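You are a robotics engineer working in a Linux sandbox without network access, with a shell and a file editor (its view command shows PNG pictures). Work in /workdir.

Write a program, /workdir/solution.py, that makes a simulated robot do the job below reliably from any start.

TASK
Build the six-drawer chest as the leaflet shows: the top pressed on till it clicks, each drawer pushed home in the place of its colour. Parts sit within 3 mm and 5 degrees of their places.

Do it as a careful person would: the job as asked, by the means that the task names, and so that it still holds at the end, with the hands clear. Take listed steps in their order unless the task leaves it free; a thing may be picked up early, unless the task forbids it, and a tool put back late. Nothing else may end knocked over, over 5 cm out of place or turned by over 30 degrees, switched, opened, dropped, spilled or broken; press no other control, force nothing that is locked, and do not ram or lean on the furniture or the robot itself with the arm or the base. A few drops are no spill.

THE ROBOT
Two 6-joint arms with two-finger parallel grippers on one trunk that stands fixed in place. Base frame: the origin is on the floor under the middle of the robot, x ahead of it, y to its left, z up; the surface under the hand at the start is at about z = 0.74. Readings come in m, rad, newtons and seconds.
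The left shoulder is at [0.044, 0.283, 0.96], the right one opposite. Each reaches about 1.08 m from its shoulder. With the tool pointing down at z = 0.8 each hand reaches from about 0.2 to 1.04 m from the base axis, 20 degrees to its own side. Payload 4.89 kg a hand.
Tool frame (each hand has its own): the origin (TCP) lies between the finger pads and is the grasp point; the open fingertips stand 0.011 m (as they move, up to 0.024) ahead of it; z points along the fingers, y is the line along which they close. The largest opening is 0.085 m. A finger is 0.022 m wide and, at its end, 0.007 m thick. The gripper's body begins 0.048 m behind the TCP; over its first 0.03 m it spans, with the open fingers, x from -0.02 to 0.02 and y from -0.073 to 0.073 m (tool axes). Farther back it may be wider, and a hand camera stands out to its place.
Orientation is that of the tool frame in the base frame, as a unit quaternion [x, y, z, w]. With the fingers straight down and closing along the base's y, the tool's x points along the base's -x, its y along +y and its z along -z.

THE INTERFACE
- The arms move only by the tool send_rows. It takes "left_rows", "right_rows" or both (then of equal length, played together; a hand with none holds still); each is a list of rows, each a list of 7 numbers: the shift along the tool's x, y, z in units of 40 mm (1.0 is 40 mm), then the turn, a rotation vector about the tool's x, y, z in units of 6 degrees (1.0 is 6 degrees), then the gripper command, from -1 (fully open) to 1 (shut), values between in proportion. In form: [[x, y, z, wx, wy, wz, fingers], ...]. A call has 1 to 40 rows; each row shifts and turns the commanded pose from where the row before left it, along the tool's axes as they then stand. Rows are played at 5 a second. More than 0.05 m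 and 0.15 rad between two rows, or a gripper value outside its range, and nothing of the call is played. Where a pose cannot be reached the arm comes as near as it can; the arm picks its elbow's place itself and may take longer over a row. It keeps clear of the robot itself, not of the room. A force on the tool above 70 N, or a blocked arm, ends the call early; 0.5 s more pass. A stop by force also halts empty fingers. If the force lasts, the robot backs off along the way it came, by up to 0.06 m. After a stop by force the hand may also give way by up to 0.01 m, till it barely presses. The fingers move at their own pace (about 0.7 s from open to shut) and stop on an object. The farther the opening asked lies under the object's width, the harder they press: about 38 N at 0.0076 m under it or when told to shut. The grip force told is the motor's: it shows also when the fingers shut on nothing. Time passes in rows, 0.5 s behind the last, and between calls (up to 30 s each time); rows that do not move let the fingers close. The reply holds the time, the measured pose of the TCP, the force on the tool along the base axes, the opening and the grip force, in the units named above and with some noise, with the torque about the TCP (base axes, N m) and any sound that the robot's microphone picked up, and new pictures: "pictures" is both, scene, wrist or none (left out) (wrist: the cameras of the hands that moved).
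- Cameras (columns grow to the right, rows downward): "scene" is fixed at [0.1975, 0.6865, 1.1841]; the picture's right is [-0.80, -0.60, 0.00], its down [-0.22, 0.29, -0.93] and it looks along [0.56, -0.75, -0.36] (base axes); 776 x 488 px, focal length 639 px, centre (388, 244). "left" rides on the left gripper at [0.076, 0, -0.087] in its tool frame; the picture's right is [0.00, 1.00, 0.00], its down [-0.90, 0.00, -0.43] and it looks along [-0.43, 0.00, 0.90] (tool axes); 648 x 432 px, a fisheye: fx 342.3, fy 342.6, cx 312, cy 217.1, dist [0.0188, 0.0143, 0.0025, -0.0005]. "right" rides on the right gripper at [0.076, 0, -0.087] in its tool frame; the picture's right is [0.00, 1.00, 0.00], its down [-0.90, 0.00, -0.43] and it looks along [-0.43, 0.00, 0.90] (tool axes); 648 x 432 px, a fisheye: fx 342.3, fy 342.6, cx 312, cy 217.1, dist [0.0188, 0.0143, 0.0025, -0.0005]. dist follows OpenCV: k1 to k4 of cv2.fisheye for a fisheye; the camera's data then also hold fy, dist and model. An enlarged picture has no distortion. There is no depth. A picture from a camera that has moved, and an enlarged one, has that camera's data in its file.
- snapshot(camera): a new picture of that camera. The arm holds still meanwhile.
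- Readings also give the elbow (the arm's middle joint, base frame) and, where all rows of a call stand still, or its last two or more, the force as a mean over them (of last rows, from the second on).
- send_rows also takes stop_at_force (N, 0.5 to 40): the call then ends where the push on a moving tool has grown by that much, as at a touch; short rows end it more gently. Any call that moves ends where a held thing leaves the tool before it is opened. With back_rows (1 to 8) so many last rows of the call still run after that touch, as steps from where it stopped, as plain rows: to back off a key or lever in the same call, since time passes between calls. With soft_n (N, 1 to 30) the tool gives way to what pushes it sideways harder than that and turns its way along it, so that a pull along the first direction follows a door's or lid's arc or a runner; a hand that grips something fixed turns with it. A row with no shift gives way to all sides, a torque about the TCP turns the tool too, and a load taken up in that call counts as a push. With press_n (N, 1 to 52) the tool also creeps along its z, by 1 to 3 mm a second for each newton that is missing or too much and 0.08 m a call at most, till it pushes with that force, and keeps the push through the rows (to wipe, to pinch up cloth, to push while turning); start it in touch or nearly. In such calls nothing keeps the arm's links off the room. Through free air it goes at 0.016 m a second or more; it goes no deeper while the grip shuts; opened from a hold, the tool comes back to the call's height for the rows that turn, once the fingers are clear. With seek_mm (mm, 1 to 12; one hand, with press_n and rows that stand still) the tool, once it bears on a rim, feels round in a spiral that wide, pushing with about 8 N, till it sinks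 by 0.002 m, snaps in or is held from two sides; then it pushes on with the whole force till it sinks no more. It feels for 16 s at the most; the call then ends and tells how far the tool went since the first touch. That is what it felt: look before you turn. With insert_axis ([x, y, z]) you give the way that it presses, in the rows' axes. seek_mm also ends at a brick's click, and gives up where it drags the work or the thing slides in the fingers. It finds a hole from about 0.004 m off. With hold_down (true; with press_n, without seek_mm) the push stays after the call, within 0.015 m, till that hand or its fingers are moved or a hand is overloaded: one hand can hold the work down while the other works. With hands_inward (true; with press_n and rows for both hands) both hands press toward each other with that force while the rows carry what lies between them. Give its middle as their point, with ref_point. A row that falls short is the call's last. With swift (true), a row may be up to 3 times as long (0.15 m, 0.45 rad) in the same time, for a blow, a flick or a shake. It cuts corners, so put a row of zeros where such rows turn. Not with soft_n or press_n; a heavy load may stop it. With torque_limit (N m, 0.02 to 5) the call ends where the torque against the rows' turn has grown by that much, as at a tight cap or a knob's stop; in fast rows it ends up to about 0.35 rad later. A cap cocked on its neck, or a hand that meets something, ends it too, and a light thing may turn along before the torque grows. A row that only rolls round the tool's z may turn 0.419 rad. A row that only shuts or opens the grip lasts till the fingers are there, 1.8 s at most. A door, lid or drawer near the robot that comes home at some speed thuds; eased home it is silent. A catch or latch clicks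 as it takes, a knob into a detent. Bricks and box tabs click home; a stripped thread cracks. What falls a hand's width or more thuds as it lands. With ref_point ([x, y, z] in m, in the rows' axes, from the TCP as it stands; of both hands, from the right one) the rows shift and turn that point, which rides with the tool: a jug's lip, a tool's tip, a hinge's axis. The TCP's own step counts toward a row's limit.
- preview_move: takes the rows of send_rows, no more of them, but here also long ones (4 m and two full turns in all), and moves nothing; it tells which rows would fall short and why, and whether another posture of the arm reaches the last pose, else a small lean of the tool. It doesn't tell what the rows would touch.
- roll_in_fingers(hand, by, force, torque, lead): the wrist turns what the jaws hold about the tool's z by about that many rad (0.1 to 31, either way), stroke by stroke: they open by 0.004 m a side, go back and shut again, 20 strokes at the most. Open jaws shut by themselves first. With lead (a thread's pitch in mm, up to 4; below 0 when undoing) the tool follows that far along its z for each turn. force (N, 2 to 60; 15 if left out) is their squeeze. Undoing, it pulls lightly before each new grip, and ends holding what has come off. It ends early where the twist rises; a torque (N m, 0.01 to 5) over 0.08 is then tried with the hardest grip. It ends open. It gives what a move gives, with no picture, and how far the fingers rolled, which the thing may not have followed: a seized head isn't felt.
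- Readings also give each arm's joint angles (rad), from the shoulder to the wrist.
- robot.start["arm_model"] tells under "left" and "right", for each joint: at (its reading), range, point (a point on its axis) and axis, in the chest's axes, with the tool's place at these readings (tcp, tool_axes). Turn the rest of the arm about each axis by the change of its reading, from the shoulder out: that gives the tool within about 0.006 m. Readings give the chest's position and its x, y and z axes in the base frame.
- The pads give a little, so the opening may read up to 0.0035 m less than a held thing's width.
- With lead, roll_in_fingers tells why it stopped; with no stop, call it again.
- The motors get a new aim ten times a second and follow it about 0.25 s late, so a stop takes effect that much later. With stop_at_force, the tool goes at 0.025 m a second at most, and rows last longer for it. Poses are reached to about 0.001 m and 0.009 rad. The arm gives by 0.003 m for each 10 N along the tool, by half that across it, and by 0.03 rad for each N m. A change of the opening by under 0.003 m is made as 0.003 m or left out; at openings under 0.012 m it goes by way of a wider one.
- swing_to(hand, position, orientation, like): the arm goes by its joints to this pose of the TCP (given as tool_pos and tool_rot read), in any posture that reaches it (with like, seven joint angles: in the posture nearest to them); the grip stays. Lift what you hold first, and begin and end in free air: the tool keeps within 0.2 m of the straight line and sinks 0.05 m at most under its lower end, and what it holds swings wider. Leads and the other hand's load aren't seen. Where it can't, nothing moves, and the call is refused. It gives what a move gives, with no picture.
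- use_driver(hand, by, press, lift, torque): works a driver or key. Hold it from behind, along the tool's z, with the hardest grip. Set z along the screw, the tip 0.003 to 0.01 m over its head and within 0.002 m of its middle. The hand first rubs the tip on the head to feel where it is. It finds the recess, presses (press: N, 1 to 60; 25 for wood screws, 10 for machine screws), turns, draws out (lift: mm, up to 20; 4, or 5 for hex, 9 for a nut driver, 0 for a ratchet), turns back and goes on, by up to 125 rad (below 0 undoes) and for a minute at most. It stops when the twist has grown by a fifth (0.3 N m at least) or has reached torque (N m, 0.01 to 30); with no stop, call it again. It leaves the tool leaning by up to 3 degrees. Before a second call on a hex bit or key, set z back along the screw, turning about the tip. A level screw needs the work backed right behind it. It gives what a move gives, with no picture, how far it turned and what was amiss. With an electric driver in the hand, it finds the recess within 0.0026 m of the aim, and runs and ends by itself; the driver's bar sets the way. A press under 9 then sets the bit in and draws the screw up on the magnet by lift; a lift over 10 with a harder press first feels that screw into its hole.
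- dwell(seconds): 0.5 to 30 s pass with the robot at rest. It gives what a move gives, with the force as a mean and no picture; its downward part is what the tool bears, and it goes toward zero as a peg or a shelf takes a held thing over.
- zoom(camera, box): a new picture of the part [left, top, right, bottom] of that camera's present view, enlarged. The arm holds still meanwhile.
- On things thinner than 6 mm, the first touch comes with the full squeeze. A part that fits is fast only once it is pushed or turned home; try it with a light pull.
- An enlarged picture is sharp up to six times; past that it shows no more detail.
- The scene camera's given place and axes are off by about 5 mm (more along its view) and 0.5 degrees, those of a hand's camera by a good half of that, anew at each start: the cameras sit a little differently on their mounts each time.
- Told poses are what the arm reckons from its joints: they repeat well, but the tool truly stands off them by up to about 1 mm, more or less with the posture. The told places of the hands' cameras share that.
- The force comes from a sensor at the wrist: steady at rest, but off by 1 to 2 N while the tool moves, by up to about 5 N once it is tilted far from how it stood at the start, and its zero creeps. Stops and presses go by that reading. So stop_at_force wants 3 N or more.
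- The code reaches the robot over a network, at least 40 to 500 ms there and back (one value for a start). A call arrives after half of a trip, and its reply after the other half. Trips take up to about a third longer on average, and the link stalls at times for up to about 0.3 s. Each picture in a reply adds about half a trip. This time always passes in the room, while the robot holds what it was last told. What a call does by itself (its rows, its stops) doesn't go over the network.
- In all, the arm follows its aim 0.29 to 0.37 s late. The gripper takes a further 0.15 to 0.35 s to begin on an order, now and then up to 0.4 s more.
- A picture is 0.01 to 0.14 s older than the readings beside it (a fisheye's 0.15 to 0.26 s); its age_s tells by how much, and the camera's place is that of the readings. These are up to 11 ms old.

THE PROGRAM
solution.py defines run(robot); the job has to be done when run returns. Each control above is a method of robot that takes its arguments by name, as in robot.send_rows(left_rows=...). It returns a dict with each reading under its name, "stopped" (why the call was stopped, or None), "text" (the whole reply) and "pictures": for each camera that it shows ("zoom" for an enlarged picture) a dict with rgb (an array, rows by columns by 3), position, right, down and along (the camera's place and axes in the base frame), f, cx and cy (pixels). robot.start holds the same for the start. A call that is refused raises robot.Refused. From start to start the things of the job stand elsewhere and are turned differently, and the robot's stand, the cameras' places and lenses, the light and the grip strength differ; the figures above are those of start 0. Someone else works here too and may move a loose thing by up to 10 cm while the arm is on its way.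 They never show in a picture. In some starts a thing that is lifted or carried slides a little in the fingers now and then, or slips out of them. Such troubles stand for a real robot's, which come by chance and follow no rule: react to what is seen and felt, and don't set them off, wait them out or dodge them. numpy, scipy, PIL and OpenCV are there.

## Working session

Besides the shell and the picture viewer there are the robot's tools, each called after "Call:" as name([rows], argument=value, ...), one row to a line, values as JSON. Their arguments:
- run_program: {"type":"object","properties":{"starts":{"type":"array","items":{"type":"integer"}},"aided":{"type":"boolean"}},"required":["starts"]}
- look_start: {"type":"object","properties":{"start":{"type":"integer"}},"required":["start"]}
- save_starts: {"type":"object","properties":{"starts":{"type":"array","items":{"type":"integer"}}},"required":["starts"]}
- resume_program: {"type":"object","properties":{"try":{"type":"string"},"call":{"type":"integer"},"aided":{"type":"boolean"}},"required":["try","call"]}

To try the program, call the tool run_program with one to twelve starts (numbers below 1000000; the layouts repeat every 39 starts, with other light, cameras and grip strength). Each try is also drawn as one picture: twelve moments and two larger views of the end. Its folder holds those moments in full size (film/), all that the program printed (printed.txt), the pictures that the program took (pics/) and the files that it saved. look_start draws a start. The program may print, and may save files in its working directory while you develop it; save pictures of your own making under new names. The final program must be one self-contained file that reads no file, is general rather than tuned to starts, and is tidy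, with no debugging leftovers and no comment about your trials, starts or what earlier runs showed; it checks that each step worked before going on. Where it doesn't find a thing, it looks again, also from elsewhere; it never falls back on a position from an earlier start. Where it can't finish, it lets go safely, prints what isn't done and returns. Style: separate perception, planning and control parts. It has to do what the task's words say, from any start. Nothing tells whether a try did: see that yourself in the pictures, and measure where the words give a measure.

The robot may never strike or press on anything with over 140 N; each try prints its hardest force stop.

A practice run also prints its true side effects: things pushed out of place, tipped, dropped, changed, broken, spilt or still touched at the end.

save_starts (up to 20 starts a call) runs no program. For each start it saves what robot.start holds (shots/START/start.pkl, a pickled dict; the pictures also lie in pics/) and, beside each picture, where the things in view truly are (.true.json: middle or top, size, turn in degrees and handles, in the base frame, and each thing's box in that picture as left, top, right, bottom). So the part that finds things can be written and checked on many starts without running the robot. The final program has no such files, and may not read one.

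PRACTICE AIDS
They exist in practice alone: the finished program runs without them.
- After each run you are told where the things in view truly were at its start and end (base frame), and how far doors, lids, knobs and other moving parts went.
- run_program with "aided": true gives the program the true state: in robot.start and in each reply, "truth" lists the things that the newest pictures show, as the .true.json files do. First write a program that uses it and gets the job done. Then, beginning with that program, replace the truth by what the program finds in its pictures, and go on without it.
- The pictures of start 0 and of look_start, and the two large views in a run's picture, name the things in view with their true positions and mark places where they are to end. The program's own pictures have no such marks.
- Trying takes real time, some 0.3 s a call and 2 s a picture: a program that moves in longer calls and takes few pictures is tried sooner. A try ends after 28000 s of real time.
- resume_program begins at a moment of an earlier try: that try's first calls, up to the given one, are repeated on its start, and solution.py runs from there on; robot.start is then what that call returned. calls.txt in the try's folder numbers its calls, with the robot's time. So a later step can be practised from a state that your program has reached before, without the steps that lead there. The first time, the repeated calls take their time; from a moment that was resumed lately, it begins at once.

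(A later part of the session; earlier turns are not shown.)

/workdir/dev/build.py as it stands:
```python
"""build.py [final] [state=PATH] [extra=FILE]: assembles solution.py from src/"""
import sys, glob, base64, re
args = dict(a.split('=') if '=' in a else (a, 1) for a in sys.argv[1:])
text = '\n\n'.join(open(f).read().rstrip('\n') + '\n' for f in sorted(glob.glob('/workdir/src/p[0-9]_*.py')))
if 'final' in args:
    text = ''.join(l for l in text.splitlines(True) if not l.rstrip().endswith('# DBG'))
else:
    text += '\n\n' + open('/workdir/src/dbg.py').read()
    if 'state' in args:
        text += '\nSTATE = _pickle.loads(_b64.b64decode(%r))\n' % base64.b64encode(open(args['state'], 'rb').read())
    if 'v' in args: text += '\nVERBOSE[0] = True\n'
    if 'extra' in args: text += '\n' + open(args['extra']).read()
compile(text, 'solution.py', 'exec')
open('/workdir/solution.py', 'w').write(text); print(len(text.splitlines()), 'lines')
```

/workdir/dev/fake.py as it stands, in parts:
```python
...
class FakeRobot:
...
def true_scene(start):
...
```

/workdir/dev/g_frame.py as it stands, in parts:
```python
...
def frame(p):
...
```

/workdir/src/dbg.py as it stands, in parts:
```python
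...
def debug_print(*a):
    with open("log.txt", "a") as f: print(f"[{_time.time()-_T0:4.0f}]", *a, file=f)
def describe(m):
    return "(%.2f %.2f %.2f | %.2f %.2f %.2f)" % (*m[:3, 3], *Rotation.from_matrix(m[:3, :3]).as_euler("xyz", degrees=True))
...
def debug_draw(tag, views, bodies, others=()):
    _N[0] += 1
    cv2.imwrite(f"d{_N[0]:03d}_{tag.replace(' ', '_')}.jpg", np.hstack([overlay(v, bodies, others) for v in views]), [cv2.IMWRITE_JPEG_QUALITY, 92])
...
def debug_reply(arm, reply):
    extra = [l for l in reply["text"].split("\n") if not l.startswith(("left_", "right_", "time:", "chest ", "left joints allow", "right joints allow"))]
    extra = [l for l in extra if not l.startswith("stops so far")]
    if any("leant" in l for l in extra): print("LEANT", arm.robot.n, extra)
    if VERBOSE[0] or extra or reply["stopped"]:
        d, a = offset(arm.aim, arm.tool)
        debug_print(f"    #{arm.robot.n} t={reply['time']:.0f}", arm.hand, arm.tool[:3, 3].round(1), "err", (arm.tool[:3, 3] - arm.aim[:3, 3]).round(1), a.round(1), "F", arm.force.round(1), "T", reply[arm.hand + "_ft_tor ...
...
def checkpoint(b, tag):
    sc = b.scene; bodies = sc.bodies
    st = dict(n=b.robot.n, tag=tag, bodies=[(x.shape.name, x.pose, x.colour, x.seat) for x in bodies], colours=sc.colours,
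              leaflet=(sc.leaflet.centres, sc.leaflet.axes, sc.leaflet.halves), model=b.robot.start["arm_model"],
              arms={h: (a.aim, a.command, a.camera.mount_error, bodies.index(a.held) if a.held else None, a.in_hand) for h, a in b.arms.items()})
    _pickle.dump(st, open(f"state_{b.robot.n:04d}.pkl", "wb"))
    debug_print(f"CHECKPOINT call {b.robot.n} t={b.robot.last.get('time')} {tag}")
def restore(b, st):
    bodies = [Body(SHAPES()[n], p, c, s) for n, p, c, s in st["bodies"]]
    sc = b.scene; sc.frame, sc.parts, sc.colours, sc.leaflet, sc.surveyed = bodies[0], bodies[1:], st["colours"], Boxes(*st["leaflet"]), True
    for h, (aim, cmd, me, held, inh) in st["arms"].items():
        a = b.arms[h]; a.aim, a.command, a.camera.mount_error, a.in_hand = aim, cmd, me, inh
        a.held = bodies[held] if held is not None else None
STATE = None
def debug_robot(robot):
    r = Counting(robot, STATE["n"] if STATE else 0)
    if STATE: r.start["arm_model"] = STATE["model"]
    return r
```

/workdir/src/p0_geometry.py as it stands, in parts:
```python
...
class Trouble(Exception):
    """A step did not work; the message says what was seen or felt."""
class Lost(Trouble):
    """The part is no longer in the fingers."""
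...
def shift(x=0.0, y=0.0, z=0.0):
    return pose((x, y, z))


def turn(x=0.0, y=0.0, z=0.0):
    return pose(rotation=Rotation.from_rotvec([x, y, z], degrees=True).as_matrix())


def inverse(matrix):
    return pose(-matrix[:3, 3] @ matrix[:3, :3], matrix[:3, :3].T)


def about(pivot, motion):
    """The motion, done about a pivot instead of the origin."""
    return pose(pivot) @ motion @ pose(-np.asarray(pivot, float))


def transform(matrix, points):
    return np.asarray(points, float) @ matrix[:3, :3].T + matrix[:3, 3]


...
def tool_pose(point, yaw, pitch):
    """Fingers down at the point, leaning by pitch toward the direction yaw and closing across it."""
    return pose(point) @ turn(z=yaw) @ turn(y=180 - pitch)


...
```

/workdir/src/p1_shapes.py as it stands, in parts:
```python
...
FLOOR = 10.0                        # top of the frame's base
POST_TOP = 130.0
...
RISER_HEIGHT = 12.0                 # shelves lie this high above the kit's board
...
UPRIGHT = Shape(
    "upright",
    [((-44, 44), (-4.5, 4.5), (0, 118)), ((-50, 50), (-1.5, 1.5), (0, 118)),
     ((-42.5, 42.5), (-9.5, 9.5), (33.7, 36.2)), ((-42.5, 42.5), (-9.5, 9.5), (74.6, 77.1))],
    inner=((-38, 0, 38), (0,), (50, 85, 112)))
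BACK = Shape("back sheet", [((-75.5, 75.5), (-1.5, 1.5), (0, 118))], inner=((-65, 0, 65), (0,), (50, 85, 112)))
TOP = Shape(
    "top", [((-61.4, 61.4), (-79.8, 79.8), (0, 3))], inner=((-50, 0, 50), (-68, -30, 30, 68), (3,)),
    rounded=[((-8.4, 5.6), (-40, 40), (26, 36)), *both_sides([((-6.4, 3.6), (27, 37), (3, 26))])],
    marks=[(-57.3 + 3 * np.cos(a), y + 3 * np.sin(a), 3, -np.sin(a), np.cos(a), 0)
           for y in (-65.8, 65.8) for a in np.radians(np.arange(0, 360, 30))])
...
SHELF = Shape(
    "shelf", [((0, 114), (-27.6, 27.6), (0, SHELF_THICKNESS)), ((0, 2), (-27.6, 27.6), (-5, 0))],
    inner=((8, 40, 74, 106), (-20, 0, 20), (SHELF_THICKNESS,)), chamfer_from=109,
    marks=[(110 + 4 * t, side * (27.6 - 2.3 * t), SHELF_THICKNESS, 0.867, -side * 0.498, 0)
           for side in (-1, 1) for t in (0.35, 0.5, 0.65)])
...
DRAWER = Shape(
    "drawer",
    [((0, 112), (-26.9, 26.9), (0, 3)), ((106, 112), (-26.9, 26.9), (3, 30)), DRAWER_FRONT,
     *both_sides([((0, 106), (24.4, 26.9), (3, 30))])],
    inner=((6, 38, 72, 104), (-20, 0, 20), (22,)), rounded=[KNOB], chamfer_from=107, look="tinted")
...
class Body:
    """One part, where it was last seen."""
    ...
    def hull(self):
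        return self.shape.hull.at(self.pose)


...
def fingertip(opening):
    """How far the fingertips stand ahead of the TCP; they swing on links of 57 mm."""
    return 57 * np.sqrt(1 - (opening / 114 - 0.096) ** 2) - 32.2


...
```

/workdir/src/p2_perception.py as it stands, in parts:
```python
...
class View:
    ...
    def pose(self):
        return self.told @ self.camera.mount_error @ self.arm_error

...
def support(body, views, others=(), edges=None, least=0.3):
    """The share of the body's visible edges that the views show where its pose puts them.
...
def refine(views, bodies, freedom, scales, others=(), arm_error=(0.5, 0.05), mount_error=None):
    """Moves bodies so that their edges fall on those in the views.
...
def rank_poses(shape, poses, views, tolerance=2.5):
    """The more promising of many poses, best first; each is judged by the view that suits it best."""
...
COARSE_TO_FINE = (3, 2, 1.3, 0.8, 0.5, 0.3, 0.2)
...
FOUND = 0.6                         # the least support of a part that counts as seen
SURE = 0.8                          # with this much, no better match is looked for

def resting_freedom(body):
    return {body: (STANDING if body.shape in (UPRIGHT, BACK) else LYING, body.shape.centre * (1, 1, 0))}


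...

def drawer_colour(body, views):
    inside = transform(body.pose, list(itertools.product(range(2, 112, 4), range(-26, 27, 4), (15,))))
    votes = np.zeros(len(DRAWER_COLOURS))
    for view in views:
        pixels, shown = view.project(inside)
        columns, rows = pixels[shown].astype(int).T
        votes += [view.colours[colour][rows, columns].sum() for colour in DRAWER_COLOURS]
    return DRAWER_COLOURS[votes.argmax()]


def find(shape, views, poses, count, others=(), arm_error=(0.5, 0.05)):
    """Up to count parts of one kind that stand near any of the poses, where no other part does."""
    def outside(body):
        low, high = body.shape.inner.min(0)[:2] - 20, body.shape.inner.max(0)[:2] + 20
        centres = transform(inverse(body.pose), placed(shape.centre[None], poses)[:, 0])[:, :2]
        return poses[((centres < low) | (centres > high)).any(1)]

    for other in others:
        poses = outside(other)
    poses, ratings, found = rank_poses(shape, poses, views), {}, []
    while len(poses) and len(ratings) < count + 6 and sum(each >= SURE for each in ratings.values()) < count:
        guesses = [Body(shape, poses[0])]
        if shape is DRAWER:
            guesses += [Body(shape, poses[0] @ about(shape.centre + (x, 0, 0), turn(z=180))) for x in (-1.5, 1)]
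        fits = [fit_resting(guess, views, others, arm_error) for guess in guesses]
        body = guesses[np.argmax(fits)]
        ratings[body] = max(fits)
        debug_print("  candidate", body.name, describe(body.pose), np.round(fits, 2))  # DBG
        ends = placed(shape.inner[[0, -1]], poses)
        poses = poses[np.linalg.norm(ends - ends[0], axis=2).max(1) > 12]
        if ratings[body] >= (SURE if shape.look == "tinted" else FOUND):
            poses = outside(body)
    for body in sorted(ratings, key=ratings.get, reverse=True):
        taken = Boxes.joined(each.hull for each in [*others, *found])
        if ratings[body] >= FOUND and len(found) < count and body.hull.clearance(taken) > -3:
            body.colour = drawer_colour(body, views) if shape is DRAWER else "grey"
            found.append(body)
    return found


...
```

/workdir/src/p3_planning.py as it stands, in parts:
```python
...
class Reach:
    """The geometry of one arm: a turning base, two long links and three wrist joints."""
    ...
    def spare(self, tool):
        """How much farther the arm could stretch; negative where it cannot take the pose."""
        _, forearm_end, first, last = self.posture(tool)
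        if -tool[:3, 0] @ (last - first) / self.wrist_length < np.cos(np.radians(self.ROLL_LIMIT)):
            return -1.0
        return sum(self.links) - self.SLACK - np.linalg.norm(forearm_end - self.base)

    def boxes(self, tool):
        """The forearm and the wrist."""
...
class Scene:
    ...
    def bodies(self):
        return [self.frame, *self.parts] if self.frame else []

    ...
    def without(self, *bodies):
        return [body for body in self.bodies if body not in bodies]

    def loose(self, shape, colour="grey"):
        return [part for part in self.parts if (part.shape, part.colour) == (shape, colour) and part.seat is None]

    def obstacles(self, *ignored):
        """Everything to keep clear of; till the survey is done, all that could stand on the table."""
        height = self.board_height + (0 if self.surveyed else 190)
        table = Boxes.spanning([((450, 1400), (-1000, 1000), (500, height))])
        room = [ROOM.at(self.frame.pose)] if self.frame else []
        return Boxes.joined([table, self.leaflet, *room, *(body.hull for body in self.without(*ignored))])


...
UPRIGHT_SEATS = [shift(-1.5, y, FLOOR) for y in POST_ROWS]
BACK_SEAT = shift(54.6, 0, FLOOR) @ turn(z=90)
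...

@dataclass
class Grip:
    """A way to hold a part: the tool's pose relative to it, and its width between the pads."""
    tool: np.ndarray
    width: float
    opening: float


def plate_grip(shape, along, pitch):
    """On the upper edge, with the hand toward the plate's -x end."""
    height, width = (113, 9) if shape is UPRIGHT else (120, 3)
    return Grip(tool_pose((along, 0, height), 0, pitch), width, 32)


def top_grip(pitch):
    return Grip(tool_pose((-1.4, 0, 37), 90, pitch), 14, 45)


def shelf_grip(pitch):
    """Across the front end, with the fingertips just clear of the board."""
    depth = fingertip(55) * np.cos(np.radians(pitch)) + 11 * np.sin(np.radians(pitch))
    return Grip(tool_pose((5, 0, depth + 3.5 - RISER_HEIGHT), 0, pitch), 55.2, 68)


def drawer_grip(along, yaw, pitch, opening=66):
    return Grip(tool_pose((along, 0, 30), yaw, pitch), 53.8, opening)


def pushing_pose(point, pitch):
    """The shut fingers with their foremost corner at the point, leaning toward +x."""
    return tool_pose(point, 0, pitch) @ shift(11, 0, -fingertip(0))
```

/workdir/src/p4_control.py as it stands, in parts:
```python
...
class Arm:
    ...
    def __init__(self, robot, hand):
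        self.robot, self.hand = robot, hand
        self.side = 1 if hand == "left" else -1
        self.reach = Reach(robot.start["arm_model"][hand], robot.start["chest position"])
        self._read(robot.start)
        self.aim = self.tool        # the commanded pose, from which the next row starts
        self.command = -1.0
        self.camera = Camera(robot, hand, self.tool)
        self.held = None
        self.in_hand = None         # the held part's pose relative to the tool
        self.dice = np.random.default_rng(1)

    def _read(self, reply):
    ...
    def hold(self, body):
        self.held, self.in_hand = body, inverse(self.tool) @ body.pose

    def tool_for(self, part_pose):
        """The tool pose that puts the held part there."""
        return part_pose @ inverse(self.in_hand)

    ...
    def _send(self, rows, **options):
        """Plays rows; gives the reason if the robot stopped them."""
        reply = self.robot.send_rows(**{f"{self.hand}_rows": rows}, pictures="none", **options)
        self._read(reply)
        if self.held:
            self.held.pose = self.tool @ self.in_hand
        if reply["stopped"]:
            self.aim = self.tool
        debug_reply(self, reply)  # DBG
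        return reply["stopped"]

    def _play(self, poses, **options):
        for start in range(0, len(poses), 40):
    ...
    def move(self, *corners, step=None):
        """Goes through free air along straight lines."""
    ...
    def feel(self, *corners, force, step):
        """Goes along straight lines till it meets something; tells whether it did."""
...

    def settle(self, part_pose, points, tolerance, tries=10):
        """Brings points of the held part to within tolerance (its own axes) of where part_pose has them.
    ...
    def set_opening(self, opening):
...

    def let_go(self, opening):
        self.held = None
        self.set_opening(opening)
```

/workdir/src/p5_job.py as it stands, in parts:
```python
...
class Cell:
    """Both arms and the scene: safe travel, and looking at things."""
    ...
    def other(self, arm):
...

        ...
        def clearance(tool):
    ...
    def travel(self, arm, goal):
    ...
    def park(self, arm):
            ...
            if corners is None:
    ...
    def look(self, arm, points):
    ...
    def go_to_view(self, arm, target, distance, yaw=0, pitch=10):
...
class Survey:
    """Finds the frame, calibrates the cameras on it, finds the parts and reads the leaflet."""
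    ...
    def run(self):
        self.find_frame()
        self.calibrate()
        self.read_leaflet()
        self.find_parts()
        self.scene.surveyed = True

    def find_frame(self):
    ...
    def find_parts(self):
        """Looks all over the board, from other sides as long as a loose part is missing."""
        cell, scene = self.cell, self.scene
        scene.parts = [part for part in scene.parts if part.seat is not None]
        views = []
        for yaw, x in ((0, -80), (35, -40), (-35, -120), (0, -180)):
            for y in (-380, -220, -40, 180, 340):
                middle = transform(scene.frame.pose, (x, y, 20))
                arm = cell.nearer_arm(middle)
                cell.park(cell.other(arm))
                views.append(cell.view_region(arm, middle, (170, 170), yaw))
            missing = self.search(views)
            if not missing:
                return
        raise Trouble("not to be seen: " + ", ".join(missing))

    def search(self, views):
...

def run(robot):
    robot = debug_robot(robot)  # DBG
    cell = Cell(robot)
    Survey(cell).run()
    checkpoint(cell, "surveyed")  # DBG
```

```bash
cd /workdir && python3 - <<'EOF'
p='src/p2_perception.py'; s=open(p).read()
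s=s.replace('''    poses, ratings, found = rank_poses(shape, poses, views), {}, []
    while len(poses) and len(ratings) < count + 6 and sum(each >= SURE for each in ratings.values()) < count:''','''    poses, ratings, found = rank_poses(shape, poses, views), {}, []
    sure = SURE if shape in (DRAWER, SHELF, TOP) else FOUND + 0.05
    while len(poses) and len(ratings) < count + 6 and sum(each >= sure for each in ratings.values()) < count:''')
s=s.replace('''>= (SURE if shape.look == "tinted" else FOUND):''','>= sure:')
s=s.replace("# with this much, no better match is looked for","# with this much, no better match is looked for among the lying parts")
s=s.replace('''def drawer_colour(''','''def fit_held(part, tool, frame, views, others):
    """Refines where a held part and the frame are, one against the other; gives the part's support.

    The part can slide along the pads and turn about their normal, but hardly otherwise.
    """
    in_part = inverse(part.pose) @ tool
    normal = np.abs(in_part[:3, 1])
    freedom = {part: ((*(3.0 - 2.6 * normal), *(0.6 + 3.4 * normal)), in_part[:3, 3]),
               frame: ((1, 1, 1, 0.1, 0.1, 0.2), (0, 0, POST_TOP / 2))}
    refine(views, [part, frame], freedom, (*COARSE_TO_FINE, 0.12, 0.12), others)
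    return support(part, views, [frame, *others], least=0.1)


def drawer_colour(''')
open(p,'w').write(s)

p='src/p3_planning.py'; s=open(p).read()
s=s.replace('''    def loose(self, shape, colour="grey"):''','''    def follow_frame(self):
        """Puts the built-in parts where the frame's pose has them."""
        for part in self.parts:
            if part.seat is not None:
                part.pose = self.frame.pose @ part.seat

    def loose(self, shape, colour="grey"):''')
open(p,'w').write(s)
EOF
cat > /tmp/r.py <<'EOF'
exec(open('/workdir/dev/fake.py').read())
r=FakeRobot(0); R={h:Reach(r.start['arm_model'][h],r.start['chest position']) for h in('left','right')}
seen=set()
for s in range(20):
    sc=true_scene(s); up=sorted([p for p in sc.parts if p.shape is UPRIGHT],key=lambda p:p.pose[1,3])
    f=np.mean([p.pose[:3,3] for p in up],0)-(34,222,0); F=pose(f)
    key=tuple(f.round())
    if key in seen: continue
    seen.add(key)
    out=[]
    for h in R:
        g=plate_grip(UPRIGHT,0,45).tool
        out.append((h,'racks',[round(min(R[h].spare(shift(z=z)@p.pose@g) for z in(0,45))) for p in up],'slots',[round(R[h].spare(F@st@shift(z=132)@g)) for st in UPRIGHT_SEATS]))
    b=[]
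    for h,flip in(('left',180),('right',0)):
        b.append([round(R[h].spare(F@BACK_SEAT@turn(z=flip)@shift(z=132)@plate_grip(BACK,-33,p).tool)) for p in(20,35,50,60)])
    print(s,key,out,b)
EOF
python3 /tmp/r.py
```

```text
0 (np.float64(816.0), np.float64(-70.0), np.float64(752.0)) [('left', 'racks', [189, 215, 237], 'slots', [73, 116, 155]), ('right', 'racks', [90, 50, 7], 'slots', [225, 194, 159])] [[-22, 9, 37, 52], [23, 46, 66, 77]]
1 (np.float64(866.0), np.float64(-120.0), np.float64(752.0)) [('left', 'racks', [120, 149, 173], 'slots', [3, 46, 86]), ('right', 'racks', [78, 42, 4], 'slots', [198, 173, 144])] [[-85, -53, -26, -11], [-12, 6, 22, 30]]
2 (np.float64(866.0), np.float64(-20.0), np.float64(752.0)) [('left', 'racks', [164, 185, 202], 'slots', [67, 105, 140]), ('right', 'racks', [19, -21, -64], 'slots', [158, 127, 91])] [[-48, -21, 3, 17], [-36, -11, 11, 24]]
6 (np.float64(816.0), np.float64(-20.0), np.float64(752.0)) [('left', 'racks', [211, 234, 252], 'slots', [106, 146, 182]), ('right', 'racks', [58, 16, -29], 'slots', [202, 168, 130])] [[-3, 25, 51, 65], [9, 36, 59, 72]]
7 (np.float64(866.0), np.float64(-70.0), np.float64(752.0)) [('left', 'racks', [143, 168, 189], 'slots', [36, 77, 114]), ('right', 'racks', [50, 11, -29], 'slots', [180, 151, 118])] [[-66, -36, -10, 5], [-23, -1, 18, 29]]
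11 (np.float64(816.0), np.float64(-120.0), np.float64(752.0)) [('left', 'racks', [164, 194, 220], 'slots', [39, 84, 125]), ('right', 'racks', [120, 82, 42], 'slots', [244, 218, 186])] [[-43, -9, 20, 36], [34, 54, 70, 79]]
16 (np.float64(816.0), np.float64(-170.0), np.float64(752.0)) [('left', 'racks', [137, 170, 200], 'slots', [3, 50, 94]), ('right', 'racks', [148, 113, 75], 'slots', [261, 238, 211])] [[-65, -30, 1, 16], [43, 58, 71, 76]]
```

```bash
cd /workdir && python3 - <<'EOF'
p='src/p3_planning.py'; s=open(p).read()
a=s.index('@dataclass\nclass Grip')
s=s[:a]+'''@dataclass
class Grip:
    """A way to hold a part: the tool's pose relative to it, its width between the pads, and the opening before."""
    tool: np.ndarray
    width: float
    opening: float


def plate_grip(shape, along, pitch):
    """On the upper edge, with the hand toward the plate's -x end."""
    height, width = (113, 9) if shape is UPRIGHT else (120, 3)
    return Grip(tool_pose((along, 0, height), 0, pitch), width, 32)


def top_grip(side, pitch):
    return Grip(tool_pose((-1.4, 0, 37), 90 * side, pitch), 14, 45)


def shelf_grip(pitch):
    """Across the front end, with the fingertips just clear of the board."""
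    depth = fingertip(55) * np.cos(np.radians(pitch)) + 11 * np.sin(np.radians(pitch))
    return Grip(tool_pose((5, 0, depth + 3.5 - RISER_HEIGHT), 0, pitch), 55.2, 68)


def drawer_grip(along, yaw, pitch, opening=66):
    return Grip(tool_pose((along, 0, 30), yaw, pitch), 53.8, opening)


def squared(part_pose, tool, grip):
    """Where a part goes when the pads close on it: square to them and midway between them."""
    wanted = inverse(grip.tool)
    in_hand = inverse(tool) @ part_pose
    normal = in_hand[:3, :3] @ grip.tool[:3, 1]
    motion = pose(rotation=Rotation.align_vectors([(0, 1, 0)], [normal])[0].as_matrix())
    in_hand = motion @ in_hand
    in_hand[1, 3] -= transform(in_hand, wanted[:3, 3] @ -wanted[:3, :3])[1]
    return tool @ in_hand


def pushing_pose(point, pitch):
    """The shut fingers with their foremost corner at the point, leaning toward +x."""
    return tool_pose(point, 0, pitch) @ shift(11, 0, -fingertip(0))
'''
s=s.replace('''    wanted = inverse(grip.tool)
''','').replace("transform(in_hand, wanted[:3, 3] @ -wanted[:3, :3])[1]","transform(in_hand, grip.tool[:3, 3])[1]")
open(p,'w').write(s)

p='src/p4_control.py'; s=open(p).read()
s=s.replace('''        self.in_hand = None         # the held part's pose relative to the tool
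''','''        self.in_hand = None         # the held part's pose relative to the tool
        self.grip = None
''')
s=s.replace('''        debug_reply(self, reply)  # DBG
''','''        debug_reply(self, reply)  # DBG
        if self.held and self.opening < self.grip.width - 5:
            raise Lost(f"the {self.held.name} slipped out of the {self.hand} hand")
''')
s=s.replace('''    def let_go(self, opening):''','''    def grasp(self, part, grip):
        self.set_opening(0)
        if abs(self.opening - grip.width + 1) > 4:
            self.set_opening(grip.opening)
            raise Trouble(f"the {self.hand} hand did not close on the {part.name}")
        self.grip = grip
        part.pose = squared(part.pose, self.tool, grip)
        self.hold(part)

    def let_go(self, opening):''')
open(p,'w').write(s)

p='src/dbg.py'; s=open(p).read()
s=s.replace("a.in_hand) for h, a in b.arms.items()})","a.in_hand, a.grip and (a.grip.tool, a.grip.width, a.grip.opening)) for h, a in b.arms.items()})")
s=s.replace("for h, (aim, cmd, me, held, inh) in","for h, (aim, cmd, me, held, inh, grip) in").replace("        a.held = bodies[held]","        a.grip = grip and Grip(*grip)\n        a.held = bodies[held]")
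open(p,'w').write(s)
EOF
python3 - <<'EOF'
p='/workdir/src/p5_job.py'; s=open(p).read()
a=s.index('def run(robot)')
s=s[:a].rstrip()+'\n'
s=s.replace('''        cell, scene = self.cell, self.scene
        scene.parts = [part for part in scene.parts if part.seat is not None]
        views = []''','''        cell, scene = self.cell, self.scene
        scene.parts = [part for part in scene.parts if part.seat is not None]
        scene.surveyed = False
        views = []''').replace('''            if not missing:
                return
''','''            if not missing:
                scene.surveyed = True
                return
''').replace('''        self.find_parts()
        self.scene.surveyed = True
''','''        self.find_parts()
''')
open(p,'w').write(s)
EOF
cat > src/p6_build.py <<'EOF'
class Handler:
    """Takes parts up and measures them in the fingers."""

    HOVER = 45.0

    def __init__(self, cell):
        self.cell, self.scene = cell, cell.scene

    def room(self, arm, tool, opening, *ignored):
        return arm.boxes(tool, opening).clearance(self.scene.obstacles(*ignored))

    def ease(self, arm, part, grip, places):
        """How easily the arm can take the part by this grip and bring it to the places; negative if it cannot."""
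        pick = part.pose @ grip.tool
        tools = [place @ grip.tool for place in places]
        spare = min(arm.reach.spare(tool) for tool in (pick, shift(z=self.HOVER) @ pick, *tools))
        if spare < 0:
            return spare
        room = min([self.room(arm, shift(z=z) @ pick, grip.opening, part) for z in (0, 15, 30)]
                   + [self.room(arm, tool, grip.width + 6, part) for tool in tools])
        return min(spare / 10, room - 1, 6) + spare / 1000

    def easiest(self, parts, grips, places):
        """The arm, part and grip that suit best, or None."""
        ways = list(itertools.product(self.cell.arms.values(), parts, grips))
        eases = [self.ease(*way, places) for way in ways]
        debug_print("  eases", np.round(eases, 1).tolist() if len(eases) < 30 else max(eases))  # DBG
        return ways[np.argmax(eases)] if ways and max(eases) > 0 else None

    def still_there(self, arm, part):
        """Looks at a resting part once more; tells whether it is where it was thought to be."""
        view = self.cell.look(arm, part.hull.corners())
        seen = Body(part.shape, part.pose)
        refine([view], [seen], resting_freedom(seen), COARSE_TO_FINE, self.scene.without(part))
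        rating = support(seen, [view], self.scene.without(part), least=0.1)
        debug_print("  still there", part.name, round(rating, 2), describe(inverse(part.pose) @ seen.pose))  # DBG
        debug_draw("there " + part.name, [view], [seen], self.scene.without(part))  # DBG
        if rating >= FOUND:
            part.pose = seen.pose
        return rating >= FOUND

    def pick(self, arm, part, grip):
        cell = self.cell
        arm.set_opening(grip.opening)
        cell.travel(arm, shift(z=self.HOVER) @ part.pose @ grip.tool)
        if not self.still_there(arm, part):
            raise Trouble(f"the {part.name} is no longer where it was")
        goal = part.pose @ grip.tool
        arm.move(shift(z=self.HOVER) @ goal)
        if arm.feel(goal, force=6, step=5):
            arm.move(shift(z=self.HOVER) @ goal, step=15)
            raise Trouble(f"the fingers met something on their way down to the {part.name}")
        arm.grasp(part, grip)
        arm.move(shift(z=self.HOVER) @ goal, step=12)

    def watch(self, helper, target, pitch=40):
        """Brings the free hand's camera to view the target from its own side."""
        self.cell.go_to_view(helper, target, 290, -80 * helper.side, pitch)

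    def gauge(self, arm, points, helper=None):
        """Measures the held part against the frame, in pictures of the given points."""
        part, scene = arm.held, self.scene
        views = [self.cell.look(each, points) for each in (arm, helper) if each]
        before = arm.in_hand  # DBG
        rating = fit_held(part, arm.tool, scene.frame, views, scene.without(part, scene.frame))
        scene.follow_frame()
        arm.hold(part)
        debug_print("  gauge", part.name, round(rating, 2), "moved", describe(inverse(before) @ arm.in_hand), "frame", describe(scene.frame.pose), [describe(v.arm_error) for v in views])  # DBG
        debug_print("        part in frame", describe(inverse(scene.frame.pose) @ part.pose))  # DBG
        debug_draw("gauge " + part.name, views, [part, scene.frame], scene.without(part, scene.frame))  # DBG
        if rating < FOUND:
            raise Trouble(f"the {part.name} is not seen where the fingers should have it")


class Builder:
    """The steps of the leaflet."""

    def __init__(self, cell):
        self.cell, self.scene, self.handler = cell, cell.scene, Handler(cell)

    def at(self, relative):
        return self.scene.frame.pose @ relative

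    def place_upright(self, seat):
        places = [self.at(seat) @ shift(z=z) for z in (0, 132)]
        way = self.handler.easiest(self.scene.loose(UPRIGHT), [plate_grip(UPRIGHT, 0, 45)], places)
        if not way:
            raise Trouble("no upright can be brought to its place")
        arm, part, _ = way
        self.cell.park(self.cell.other(arm))
        self.handler.pick(*way)
        self.lower_plate(arm, seat)
        arm.let_go(24)
        part.seat = seat
        self.scene.follow_frame()
        arm.move(shift(z=40) @ arm.aim, step=15)

    def lower_plate(self, arm, seat):
        """Threads the held plate into its two grooves, one corner after the other, and lowers it."""
        part, helper = arm.held, self.cell.other(arm)
        half = part.shape.solid.halves[:, 0].max()
        corners = np.array([(-half, 0, 0), (half, 0, 0)])

        def entering(along, aside, height, tilt):
            return self.at(seat) @ shift(along, aside, POST_TOP - FLOOR + height) @ about(corners[0], turn(y=-tilt))

        self.cell.travel(arm, arm.tool_for(entering(0, 0, 14, 2)))
        self.handler.watch(helper, entering(0, 0, 30, 0)[:3, 3])
        region = transform(entering(0, 0, 0, 0), list(itertools.product((-half - 15, half + 15), (-15, 15), (-30, 125))))
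        self.handler.gauge(arm, region, helper)
        checkpoint(self.cell, "hovering")  # DBG
        for aside in (0, 0, 0.4, -0.4, 0.8, -0.8):
            arm.move(arm.tool_for(entering(0.5, aside, 3, 2)), step=10)
            self.handler.gauge(arm, region, helper)
            arm.settle(entering(0.5, aside, 3, 2), corners, (0.35, 0.25, 0.6))
            for stage in ((0.5, -4.5, 2), (-0.7, -4.5, 2), (-0.3, -7, 0), (0, -20, 0)):
                met = arm.feel(arm.tool_for(entering(stage[0], aside, *stage[1:])), force=3.5, step=1)
                debug_print("  stage", stage, met, transform(inverse(entering(0, 0, 0, 0)) @ part.pose, corners).round(2).tolist(), arm.force)  # DBG
                if met:
                    self.handler.gauge(arm, region, helper)  # DBG
                    break
            else:
                break
            arm.move(shift(z=8) @ arm.aim, step=4)
        else:
            raise Trouble(f"the {part.name} does not go into its grooves")
        arm.feel(arm.tool_for(self.at(seat) @ shift(z=-2)), force=8, step=5)
        debug_print("  down", describe(inverse(self.at(seat)) @ part.pose), arm.force)  # DBG


def run(robot):
    robot = debug_robot(robot)  # DBG
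    cell = Cell(robot)
    if STATE: restore(cell, STATE)  # DBG
    else:  # DBG
        Survey(cell).run()
    checkpoint(cell, "surveyed")  # DBG
    builder = Builder(cell)
    for seat in UPRIGHT_SEATS:
        builder.place_upright(seat)
        checkpoint(cell, "placed")  # DBG
EOF
python3 dev/build.py v
```

```text
1428 lines
```

Call:
run_program(starts=[0,1,16])

```text
start 0: the program crashed; ended at 37 s after 22 calls; force stops 0; side effects: none; picture: runs/011_start0/film.png
truly, at the start (base frame, m): ribbed upright middle [0.85, 0.09, 0.811], turned -90.0 degrees; ribbed upright middle [0.85, 0.152, 0.811], turned -90.0 degrees; ribbed upright middle [0.85, 0.214, 0.811], turned -90.0 degrees; back sheet middle [0.83, 0.291, 0.811], turned 0.0 degrees; chest shelf middle [0.672, 0.052, 0.763], turned -90.0 degrees; chest shelf middle [0.672, 0.138, 0.763], turned -90.0 degrees; chest shelf middle [0.672, 0.224, 0.763], turned -90.0 degrees; chest shelf middle [0.672, 0.31, 0.763], turned -90.0 degrees; small yellow drawer middle [0.849, -0.312, 0.77], turned -90.0 degrees; small blue drawer middle [0.679, -0.22, 0.77], turned -90.0 degrees; small blue drawer middle [0.644, -0.493, 0.77], turned -84.0 degrees; small red drawer middle [0.849, -0.22, 0.77], turned -90.0 degrees; small red drawer middle [0.679, -0.404, 0.77], turned -90.0 degrees; small yellow drawer middle [0.679, -0.312, 0.77], turned -90.0 degrees; chest top middle [0.661, -0.07, 0.77], turned -90.0 degrees; chest frame middle [0.816, -0.07, 0.821], turned -90.0 degrees
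truly, at the end (base frame, m): ribbed upright middle [0.85, 0.09, 0.811], turned -90.0 degrees; ribbed upright middle [0.85, 0.152, 0.811], turned -90.0 degrees; ribbed upright middle [0.85, 0.214, 0.811], turned -90.0 degrees; back sheet middle [0.83, 0.291, 0.811], turned 0.0 degrees; chest shelf middle [0.672, 0.052, 0.763], turned -90.0 degrees; chest shelf middle [0.672, 0.138, 0.763], turned -90.0 degrees; chest shelf middle [0.672, 0.224, 0.763], turned -90.0 degrees; chest shelf middle [0.672, 0.31, 0.763], turned -90.0 degrees; small yellow drawer middle [0.849, -0.312, 0.77], turned -90.0 degrees; small blue drawer middle [0.679, -0.22, 0.77], turned -90.0 degrees; small blue drawer middle [0.644, -0.493, 0.77], turned -84.0 degrees; small red drawer middle [0.849, -0.22, 0.77], turned -90.0 degrees; small red drawer middle [0.679, -0.404, 0.77], turned -90.0 degrees; small yellow drawer middle [0.679, -0.312, 0.77], turned -90.0 degrees; chest top middle [0.661, -0.07, 0.77], turned -90.0 degrees; chest frame middle [0.816, -0.07, 0.821], turned -90.0 degrees
Traceback (most recent call last):
  File "solution.py", line 1362, in run
    Survey(cell).run()
    ~~~~~~~~~~~~~~~~^^
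  File "solution.py", line 1128, in run
    self.calibrate()
    ~~~~~~~~~~~~~~^^
  File "solution.py", line 1162, in calibrate
    raise Trouble("the pictures of the frame do not agree")
<run_path>.Trouble: the pictures of the frame do not agree

start 1: the program ran to its end; ended at 282 s after 119 calls; force stops 0; side effects: none; picture: runs/011_start1/film.png
truly, at the start (base frame, m): ribbed upright middle [0.9, 0.04, 0.811], turned -90.0 degrees; ribbed upright middle [0.9, 0.102, 0.811], turned -90.0 degrees; ribbed upright middle [0.9, 0.164, 0.811], turned -90.0 degrees; back sheet middle [0.88, 0.241, 0.811], turned 0.0 degrees; chest shelf middle [0.722, 0.002, 0.763], turned -90.0 degrees; chest shelf middle [0.722, 0.088, 0.763], turned -90.0 degrees; chest shelf middle [0.722, 0.174, 0.763], turned -90.0 degrees; chest shelf middle [0.722, 0.26, 0.763], turned -90.0 degrees; small yellow drawer middle [0.899, -0.362, 0.77], turned -90.0 degrees; small blue drawer middle [0.687, -0.287, 0.77], turned 90.0 degrees; small blue drawer middle [0.894, -0.494, 0.77], turned -96.0 degrees; small red drawer middle [0.899, -0.27, 0.77], turned -90.0 degrees; small red drawer middle [0.684, -0.489, 0.77], turned 53.0 degrees; small yellow drawer middle [0.729, -0.362, 0.77], turned -90.0 degrees; chest top middle [0.676, -0.14, 0.77], turned 100.0 degrees; chest kit board middle [0.805, -0.12, 0.758], turned -90.0 degrees
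truly, at the end (base frame, m): ribbed upright middle [0.865, -0.186, 0.821], turned -90.0 degrees; ribbed upright middle [0.866, -0.12, 0.821], turned -90.0 degrees; ribbed upright middle [0.866, -0.055, 0.821], turned -90.0 degrees; back sheet middle [0.88, 0.241, 0.811], turned 0.0 degrees; chest shelf middle [0.722, 0.002, 0.763], turned -90.0 degrees; chest shelf middle [0.722, 0.088, 0.763], turned -90.0 degrees; chest shelf middle [0.722, 0.174, 0.763], turned -90.0 degrees; chest shelf middle [0.722, 0.26, 0.763], turned -90.0 degrees; small yellow drawer middle [0.899, -0.362, 0.77], turned -90.0 degrees; small blue drawer middle [0.687, -0.287, 0.77], turned 90.0 degrees; small blue drawer middle [0.894, -0.494, 0.77], turned -96.0 degrees; small red drawer middle [0.899, -0.27, 0.77], turned -90.0 degrees; small red drawer middle [0.684, -0.489, 0.77], turned 53.0 degrees; small yellow drawer middle [0.729, -0.362, 0.77], turned -90.0 degrees; chest top middle [0.676, -0.14, 0.77], turned 100.0 degrees; chest frame middle [0.867, -0.12, 0.821], turned -90.0 degrees

start 16: the program ran to its end; ended at 253 s after 122 calls; force stops 0; side effects: none; picture: runs/011_start16/film.png
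truly, at the start (base frame, m): ribbed upright middle [0.85, -0.01, 0.811], turned -90.0 degrees; ribbed upright middle [0.85, 0.052, 0.811], turned -90.0 degrees; ribbed upright middle [0.85, 0.114, 0.811], turned -90.0 degrees; back sheet middle [0.83, 0.191, 0.811], turned 0.0 degrees; chest shelf middle [0.672, -0.048, 0.763], turned -90.0 degrees; chest shelf middle [0.672, 0.038, 0.763], turned -90.0 degrees; chest shelf middle [0.672, 0.124, 0.763], turned -90.0 degrees; chest shelf middle [0.672, 0.21, 0.763], turned -90.0 degrees; small yellow drawer middle [0.849, -0.412, 0.77], turned -90.0 degrees; small blue drawer middle [0.7, -0.31, 0.77], turned -83.0 degrees; small blue drawer middle [0.827, -0.539, 0.77], turned 141.0 degrees; small red drawer middle [0.849, -0.32, 0.77], turned -90.0 degrees; small red drawer middle [0.693, -0.565, 0.77], turned 180.0 degrees; small yellow drawer middle [0.679, -0.412, 0.77], turned -90.0 degrees; chest top middle [0.661, -0.17, 0.77], turned -90.0 degrees; chest frame middle [0.816, -0.17, 0.821], turned -90.0 degrees
truly, at the end (base frame, m): ribbed upright middle [0.816, -0.236, 0.821], turned -90.0 degrees; ribbed upright middle [0.815, -0.171, 0.821], turned -90.0 degrees; ribbed upright middle [0.815, -0.105, 0.821], turned -90.0 degrees; back sheet middle [0.83, 0.191, 0.811], turned 0.0 degrees; chest shelf middle [0.672, -0.048, 0.763], turned -90.0 degrees; chest shelf middle [0.672, 0.038, 0.763], turned -90.0 degrees; chest shelf middle [0.672, 0.124, 0.763], turned -90.0 degrees; chest shelf middle [0.672, 0.21, 0.763], turned -90.0 degrees; small yellow drawer middle [0.849, -0.412, 0.77], turned -90.0 degrees; small blue drawer middle [0.7, -0.31, 0.77], turned -83.0 degrees; small blue drawer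 middle [0.827, -0.539, 0.77], turned 141.0 degrees; small red drawer middle [0.849, -0.32, 0.77], turned -90.0 degrees; small red drawer middle [0.693, -0.565, 0.77], turned 180.0 degrees; small yellow drawer middle [0.679, -0.412, 0.77], turned -90.0 degrees; chest top middle [0.661, -0.17, 0.77], turned -90.0 degrees; chest frame middle [0.817, -0.17, 0.821], turned -90.0 degrees
```

```bash
cd /workdir && grep -E "frame|mounts" runs/011_start0/log.txt | cut -c1-260; sed -n '/surveyed/,$p' runs/011_start1/log.txt | cut -c1-250 | head -70; ls runs/011_start1
```

```text
[  11]   candidate frame (819.08 -70.15 751.95 | 0.00 -0.00 -0.05) [0.77]
[  64] frame (816.29 -70.24 751.83 | 0.00 -0.00 -0.08) [np.float64(0.76), np.float64(0.82), np.float64(0.91), np.float64(0.88), np.float64(0.6), np.float64(0.79), np.float64(0.81), np.float64(0.82)]
[  64] mounts ['(-0.99 1.93 0.89 | -0.13 -0.11 0.11)', '(0.61 -2.44 -2.79 | 0.04 -0.23 -0.16)']
[ 132] CHECKPOINT call 40 t=None surveyed
[ 132]   eases [0.3, 0.3, 0.3, 4.3, 0.4, 5.5]
[ 145]     #41 t=101 left [ 439.5  329.7 1119.8] err [-0.5 -0.3 -0.2] [-0.1  0.   0.1] F [-0.4  0.5  0.4] T [-0.02, 0.05, 0.0] gap 85.1 | 
[ 147]     #42 t=103 right [ 440.3 -330.9 1120.6] err [ 0.2 -0.7  0.5] [ 0.1  0.  -0.2] F [ 0.3  0.4 -0.2] T [-0.06, 0.04, 0.01] gap 32.3 | 
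[ 150]     #43 t=107 right [899.9  39.1 911.1] err [-0.1 -0.9 -0.1] [ 0.2 -0.1 -0. ] F [-0.1  2.4 -0.9] T [-0.16, -0.35, -0.22] gap 32.3 | 
[ 153]   still there upright 0.95 (0.55 0.58 -0.31 | 0.21 -0.02 0.17)
[ 154]     #45 t=109 right [901.1  39.2 910.8] err [ 0.5 -0.9 -0. ] [-0.3 -0.2 -0.1] F [-1.3  2.3 -1.3] T [-0.17, -0.32, -0.24] gap 32.3 | 
[ 157]     #46 t=112 right [900.1  39.3 865.6] err [-0.5 -0.8 -0.2] [-0.3 -0.2 -0.1] F [-1.2  2.  -0.9] T [-0.12, -0.25, -0.19] gap 32.3 | 
[ 160]     #47 t=114 right [900.2  39.4 865.9] err [-0.4 -0.7  0.1] [0.1 0.3 0.3] F [-1.1  1.7 -0.9] T [-0.12, -0.29, -0.17] gap 8.8 | 
[ 164]     #48 t=116 right [900.4  39.2 910.8] err [-0.2 -0.9 -0. ] [0.1 0.3 0.3] F [-1.   1.7 -2.7] T [-0.12, -0.26, -0.18] gap 8.8 | 
[ 170]     #49 t=121 right [ 860.6 -186.3 1011.7] err [ 0.3 -0.7 -0.2] [-0.1 -0.1 -0.1] F [-0.8  1.8 -2.9] T [-0.11, -0.27, -0.18] gap 8.8 | 
[ 177]     #50 t=125 left [ 829.1  -50.4 1053.3] err [ 0.6  0.5 -0.4] [-0.1 -0.1 -0. ] F [ 2.6 -0.2  2.1] T [0.18, 0.23, -0.25] gap 85.1 | 
[ 182]   gauge upright 0.88 moved (-0.11 0.37 0.64 | 0.16 0.04 0.25) frame (866.19 -119.71 753.11 | -0.01 0.08 0.09) ['(-0.12 -0.24 -0.24 | -0.08 0.00 0.04)', '(0.23 0.15 0.00 | -0.03 -0.00 -0.08)']
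[ 182]         part in frame (-1.63 -66.19 146.25 | 0.18 -2.09 0.42)
[ 182] CHECKPOINT call 52 t=None hovering
[ 184]     #53 t=129 right [ 862.1 -185.9 1001.1] err [ 0.7 -0.4  0.9] [ 0.3 -0.1 -0.2] F [-1.   2.2 -2.6] T [-0.16, -0.28, -0.22] gap 8.8 | 
[ 189]   gauge upright 0.87 moved (-0.28 -0.10 -0.84 | 0.11 0.03 -0.01) frame (866.43 -119.41 752.93 | 0.00 0.03 0.09) ['(0.33 0.05 -0.37 | -0.03 0.02 0.03)', '(0.31 -0.09 0.01 | -0.03 -0.00 -0.04)']
[ 189]         part in frame (-0.49 -67.28 134.99 | -0.26 -2.01 -0.06)
[ 191]     #56 t=132 right [ 862.1 -186.  1001.1] err [ 0.5 -1.1  0.2] [ 0.2 -0.  -0.1] F [-1.1  2.1 -2.5] T [-0.15, -0.24, -0.21] gap 8.8 | 
[ 194]     #57 t=134 right [ 861.  -185.  1001.5] err [-0.6 -0.1  0.6] [-0.1  0.1  0.2] F [-1.4  1.5 -2.5] T [-0.09, -0.27, -0.15] gap 8.8 | 
[ 196]     #58 t=136 right [ 861.7 -185.  1000.6] err [ 0.1 -0.1 -0.3] [ 0.2 -0.  -0.1] F [-0.9  2.2 -2.8] T [-0.14, -0.26, -0.22] gap 8.8 | 
[ 199]     #59 t=138 right [ 862.2 -185.  1000.9] err [ 0.6 -0.1  0. ] [ 0.1  0.1 -0.1] F [-1.2  1.7 -2.5] T [-0.09, -0.27, -0.17] gap 8.8 | 
[ 201]     #60 t=140 right [ 861.8 -185.3 1001.3] err [ 0.2 -0.4  0.4] [ 0.1 -0.  -0.1] F [-1.3  2.1 -2.8] T [-0.14, -0.33, -0.2] gap 8.8 | 
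[ 203]     #61 t=142 right [ 861.3 -185.3 1000.8] err [-0.3 -0.4 -0.1] [-0.3  0.1  0.2] F [-0.9  1.8 -2.9] T [-0.12, -0.27, -0.19] gap 8.8 | 
[ 203]   settled after 6 [[-0.46, 0.22, 0.03], [-0.46, 0.3, -0.13]]
[ 208]     #62 t=144 right [ 861.5 -185.3  993.3] err [-0.1 -0.4 -0.1] [-0.3  0.1  0.2] F [-1.   1.4 -2.6] T [-0.13, -0.28, -0.15] gap 8.8 | 
[ 208]   stage (0.5, -4.5, 2) False [[-49.76, 0.22, -4.48], [50.19, 0.3, -1.16]] [-0.99  1.36 -2.57]
[ 212]     #63 t=146 right [ 860.3 -185.5  993.6] err [-0.1 -0.6  0.2] [-0.4 -0.2  0.1] F [-0.3  1.3 -2.5] T [-0.1, -0.42, -0.16] gap 8.8 | 
[ 212]   stage (-0.7, -4.5, 2) False [[-50.44, 0.02, -4.39], [49.48, 0.36, -0.61]] [-0.33  1.28 -2.5 ]
[ 216]     #64 t=149 right [ 864.8 -185.4  989. ] err [ 0.  -0.5 -0.2] [-0.1 -0.2 -0. ] F [-1.3  1.6 -2.4] T [-0.11, -0.23, -0.16] gap 8.8 | 
[ 216]   stage (-0.3, -7, 0) False [[-49.93, -0.4, -7.32], [50.07, -0.29, -7.04]] [-1.29  1.6  -2.38]
[ 222]     #65 t=153 right [ 865.5 -185.2  976.2] err [ 0.5 -0.3  0. ] [ 0. -0. -0.] F [-1.3  2.  -2.4] T [-0.14, -0.19, -0.19] gap 8.8 | 
[ 222]   stage (0, -20, 0) False [[-49.52, -0.37, -19.99], [50.48, -0.33, -19.97]] [-1.32  1.96 -2.39]
[ 234]     #66 t=159 right [ 865.2 -185.5  876.1] err [ 0.2 -0.6  1.9] [ 0. -0. -0.] F [-0.7  2.  -0.7] T [-0.15, -0.21, -0.19] gap 8.8 | 
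[ 234]   down (0.23 -0.65 -0.08 | -0.05 -0.01 0.02) [-0.7   2.02 -0.71]
[ 236]     #67 t=160 right [ 865.1 -185.5  875.7] err [ 0.1 -0.6  1.5] [ 0. -0. -0.] F [-0.8  1.7 -0.4] T [-0.12, -0.25, -0.18] gap 24.0 | 
[ 239]     #68 t=162 right [ 865.1 -185.4  915.7] err [ 0.1 -0.5  1.5] [ 0. -0. -0.] F [-1.2  1.6 -1.4] T [-0.11, -0.29, -0.15] gap 24.0 | 
[ 239] CHECKPOINT call 68 t=162.3 placed
[ 239]   eases [4.6, 4.6, 4.3, 0.4]
[ 242]     #69 t=166 right [ 439.9 -331.  1119.9] err [-0.1 -1.  -0.1] [-0.  -0.1 -0.2] F [-1.6  0.  -0.1] T [-0.07, -0.02, 0.0] gap 24.0 | 
[ 244]     #70 t=168 left [ 829.   -50.6 1053.5] err [ 0.3  0.2 -0.1] [-0.1 -0.  -0. ] F [2.7 0.4 1.8] T [0.17, 0.28, -0.32] gap 32.0 | 
[ 248]     #71 t=173 left [901.2 102.2 910.6] err [ 0.2  0.6 -0.1] [-0.3 -0.1 -0.3] F [1.3 0.8 1.5] T [-0.16, 0.31, -0.09] gap 32.0 | 
[ 250]   still there upright 0.97 (0.34 0.08 -0.07 | 0.03 0.01 -0.16)
[ 252]     #73 t=175 left [901.2 102.2 910.6] err [-0.1  0.6 -0. ] [-0.  -0.1  0.1] F [1.5 1.  1.9] T [-0.17, 0.33, -0.11] gap 32.0 | 
[ 255]     #74 t=178 left [901.  102.  866.2] err [-0.3  0.4  0.6] [-0.  -0.1  0.1] F [1.2 0.7 1.7] T [-0.15, 0.3, -0.07] gap 32.0 | 
[ 256]     #75 t=180 left [900.9 102.  866.2] err [-0.4  0.4  0.6] [-0.  -0.1  0.1] F [1.  0.6 1.6] T [-0.15, 0.25, -0.07] gap 8.8 | 
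[ 260]     #76 t=182 left [901.3 102.1 911.5] err [-0.   0.5  0.9] [-0.  -0.1  0.1] F [ 1.5  0.8 -0.4] T [-0.17, 0.29, -0.11] gap 8.8 | 
[ 266]     #77 t=186 left [ 861.3 -118.5 1012.9] err [0.6 0.9 0.7] [-0.1  0.  -0.1] F [ 1.6  0.7 -0.4] T [-0.2, 0.3, -0.13] gap 8.8 | 
[ 272]     #78 t=191 right [ 828.8 -255.3 1052.5] err [-0.1 -1.1 -1. ] [-0.2  0.1  0. ] F [-0.6  1.1 -2.5] T [0.23, -0.1, -0.18] gap 24.0 | 
[ 280]   gauge upright 0.85 moved (-1.75 -0.31 0.44 | 0.03 0.06 0.24) frame (866.32 -119.67 753.26 | -0.02 0.02 0.07) ['(1.07 -0.17 -0.32 | -0.05 0.01 -0.02)', '(-0.53 -0.10 -0.30 | -0.01 0.00 0.05)']
[ 280]         part in frame (-2.54 0.84 146.51 | 0.06 -1.93 0.42)
[ 280] CHECKPOINT call 80 t=None hovering
[ 282]     #81 t=194 left [ 863.  -119.1 1001.7] err [0.3 0.1 0.6] [ 0.  -0.   0.1] F [1.6 1.  0. ] T [-0.15, 0.34, -0.08] gap 8.8 | 
[ 287]   gauge upright 0.87 moved (-0.09 0.21 -0.14 | 0.02 0.02 -0.01) frame (866.42 -119.99 753.23 | -0.01 -0.00 0.08) ['(0.71 0.05 -0.47 | -0.00 -0.02 -0.04)', '(-0.63 -0.36 -0.69 | -0.03 -0.00 0.02)']
[ 287]         part in frame (-0.76 0.72 135.20 | 0.04 -1.99 -0.10)
[ 290]     #84 t=197 left [ 863.  -119.1 1001.7] err [0.3 0.7 0.5] [0.  0.  0.1] F [1.3 0.8 0.1] T [-0.17, 0.31, -0.12] gap 8.8 | 
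[ 292]     #85 t=199 left [ 862.2 -119.9 1001.9] err [-0.5 -0.1  0.7] [0.  0.1 0.1] F [1.  0.6 0.2] T [-0.13, 0.32, -0.07] gap 8.8 | 
[ 295]     #86 t=201 left [ 862.4 -119.5 1001.4] err [-0.3  0.3  0.2] [0.  0.  0.1] F [1.8 0.8 0.1] T [-0.18, 0.41, -0.1] gap 8.8 | 
[ 297]     #87 t=203 left [ 862.4 -119.8 1001.3] err [-0.3 -0.   0.1] [0.  0.  0.1] F [1.5 1.2 0.3] T [-0.2, 0.33, -0.13] gap 8.8 | 
[ 297]   settled after 4 [[-0.33, 0.11, 0.07], [-0.33, -0.07, 0.07]]
[ 301]     #88 t=206 left [ 863.  -119.9  994.3] err [ 0.3 -0.1  0.6] [0.  0.  0.1] F [1.6 0.8 0.3] T [-0.19, 0.39, -0.11] gap 8.8 | 
[ 301]   stage (0.5, -4.5, 2) False [[-49.23, 0.01, -3.94], [50.71, -0.17, -0.46]] [1.63 0.77 0.34]
[ 304]     #89 t=208 left [ 862.2 -119.5  994.2] err [0.7 0.3 0.5] [0.  0.  0.1] F [ 1.6  0.7 -0.2] T [-0.17, 0.28, -0.1] gap 8.8 | 
[ 304]   stage (-0.7, -4.5, 2) False [[-50.03, 0.41, -4.04], [49.91, 0.23, -0.56]] [ 1.62  0.67 -0.24]
[ 309]     #90 t=211 left [ 865.9 -120.4  990. ] err [-0.  -0.7  0.5] [-0.  -0.1  0.3] F [ 1.5  1.1 -0.1] T [-0.21, 0.31, -0.12] gap 8.8 | 
[ 309]   stage (-0.3, -7, 0) False [[-50.02, -0.13, -6.65], [49.98, -0.42, -6.4]] [ 1.54  1.13 -0.11]
[ 316]     #91 t=215 left [ 866.6 -119.5  977.4] err [0.4 0.3 0.9] [-0.1  0.   0.1] F [0.1 1.1 0.1] T [-0.24, 0.47, -0.12] gap 8.8 | 
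[ 316]   stage (0, -20, 0) False [[-49.61, 0.59, -19.12], [50.39, 0.49, -19.12]] [0.06 1.07 0.13]
[ 328]     #92 t=220 left [ 867.  -119.7  876.3] err [0.8 0.1 1.8] [-0.1 -0.1  0.1] F [0.2 0.3 0.4] T [-0.13, 0.21, -0.05] gap 8.8 | 
[ 328]   down (1.08 0.37 -0.22 | 0.15 -0.14 -0.06) [0.19 0.34 0.41]
calls.txt
d001_there_upright.jpg
d002_gauge_upright.jpg
d003_gauge_upright.jpg
d004_there_upright.jpg
d005_gauge_upright.jpg
d006_gauge_upright.jpg
d007_there_upright.jpg
d008_gauge_upright.jpg
d009_gauge_upright.jpg
film
film.png
log.txt
pics
printed.txt
solution.py
state_0040.pkl
state_0052.pkl
state_0068.pkl
state_0080.pkl
state_0094.pkl
state_0106.pkl
state_0119.pkl
```

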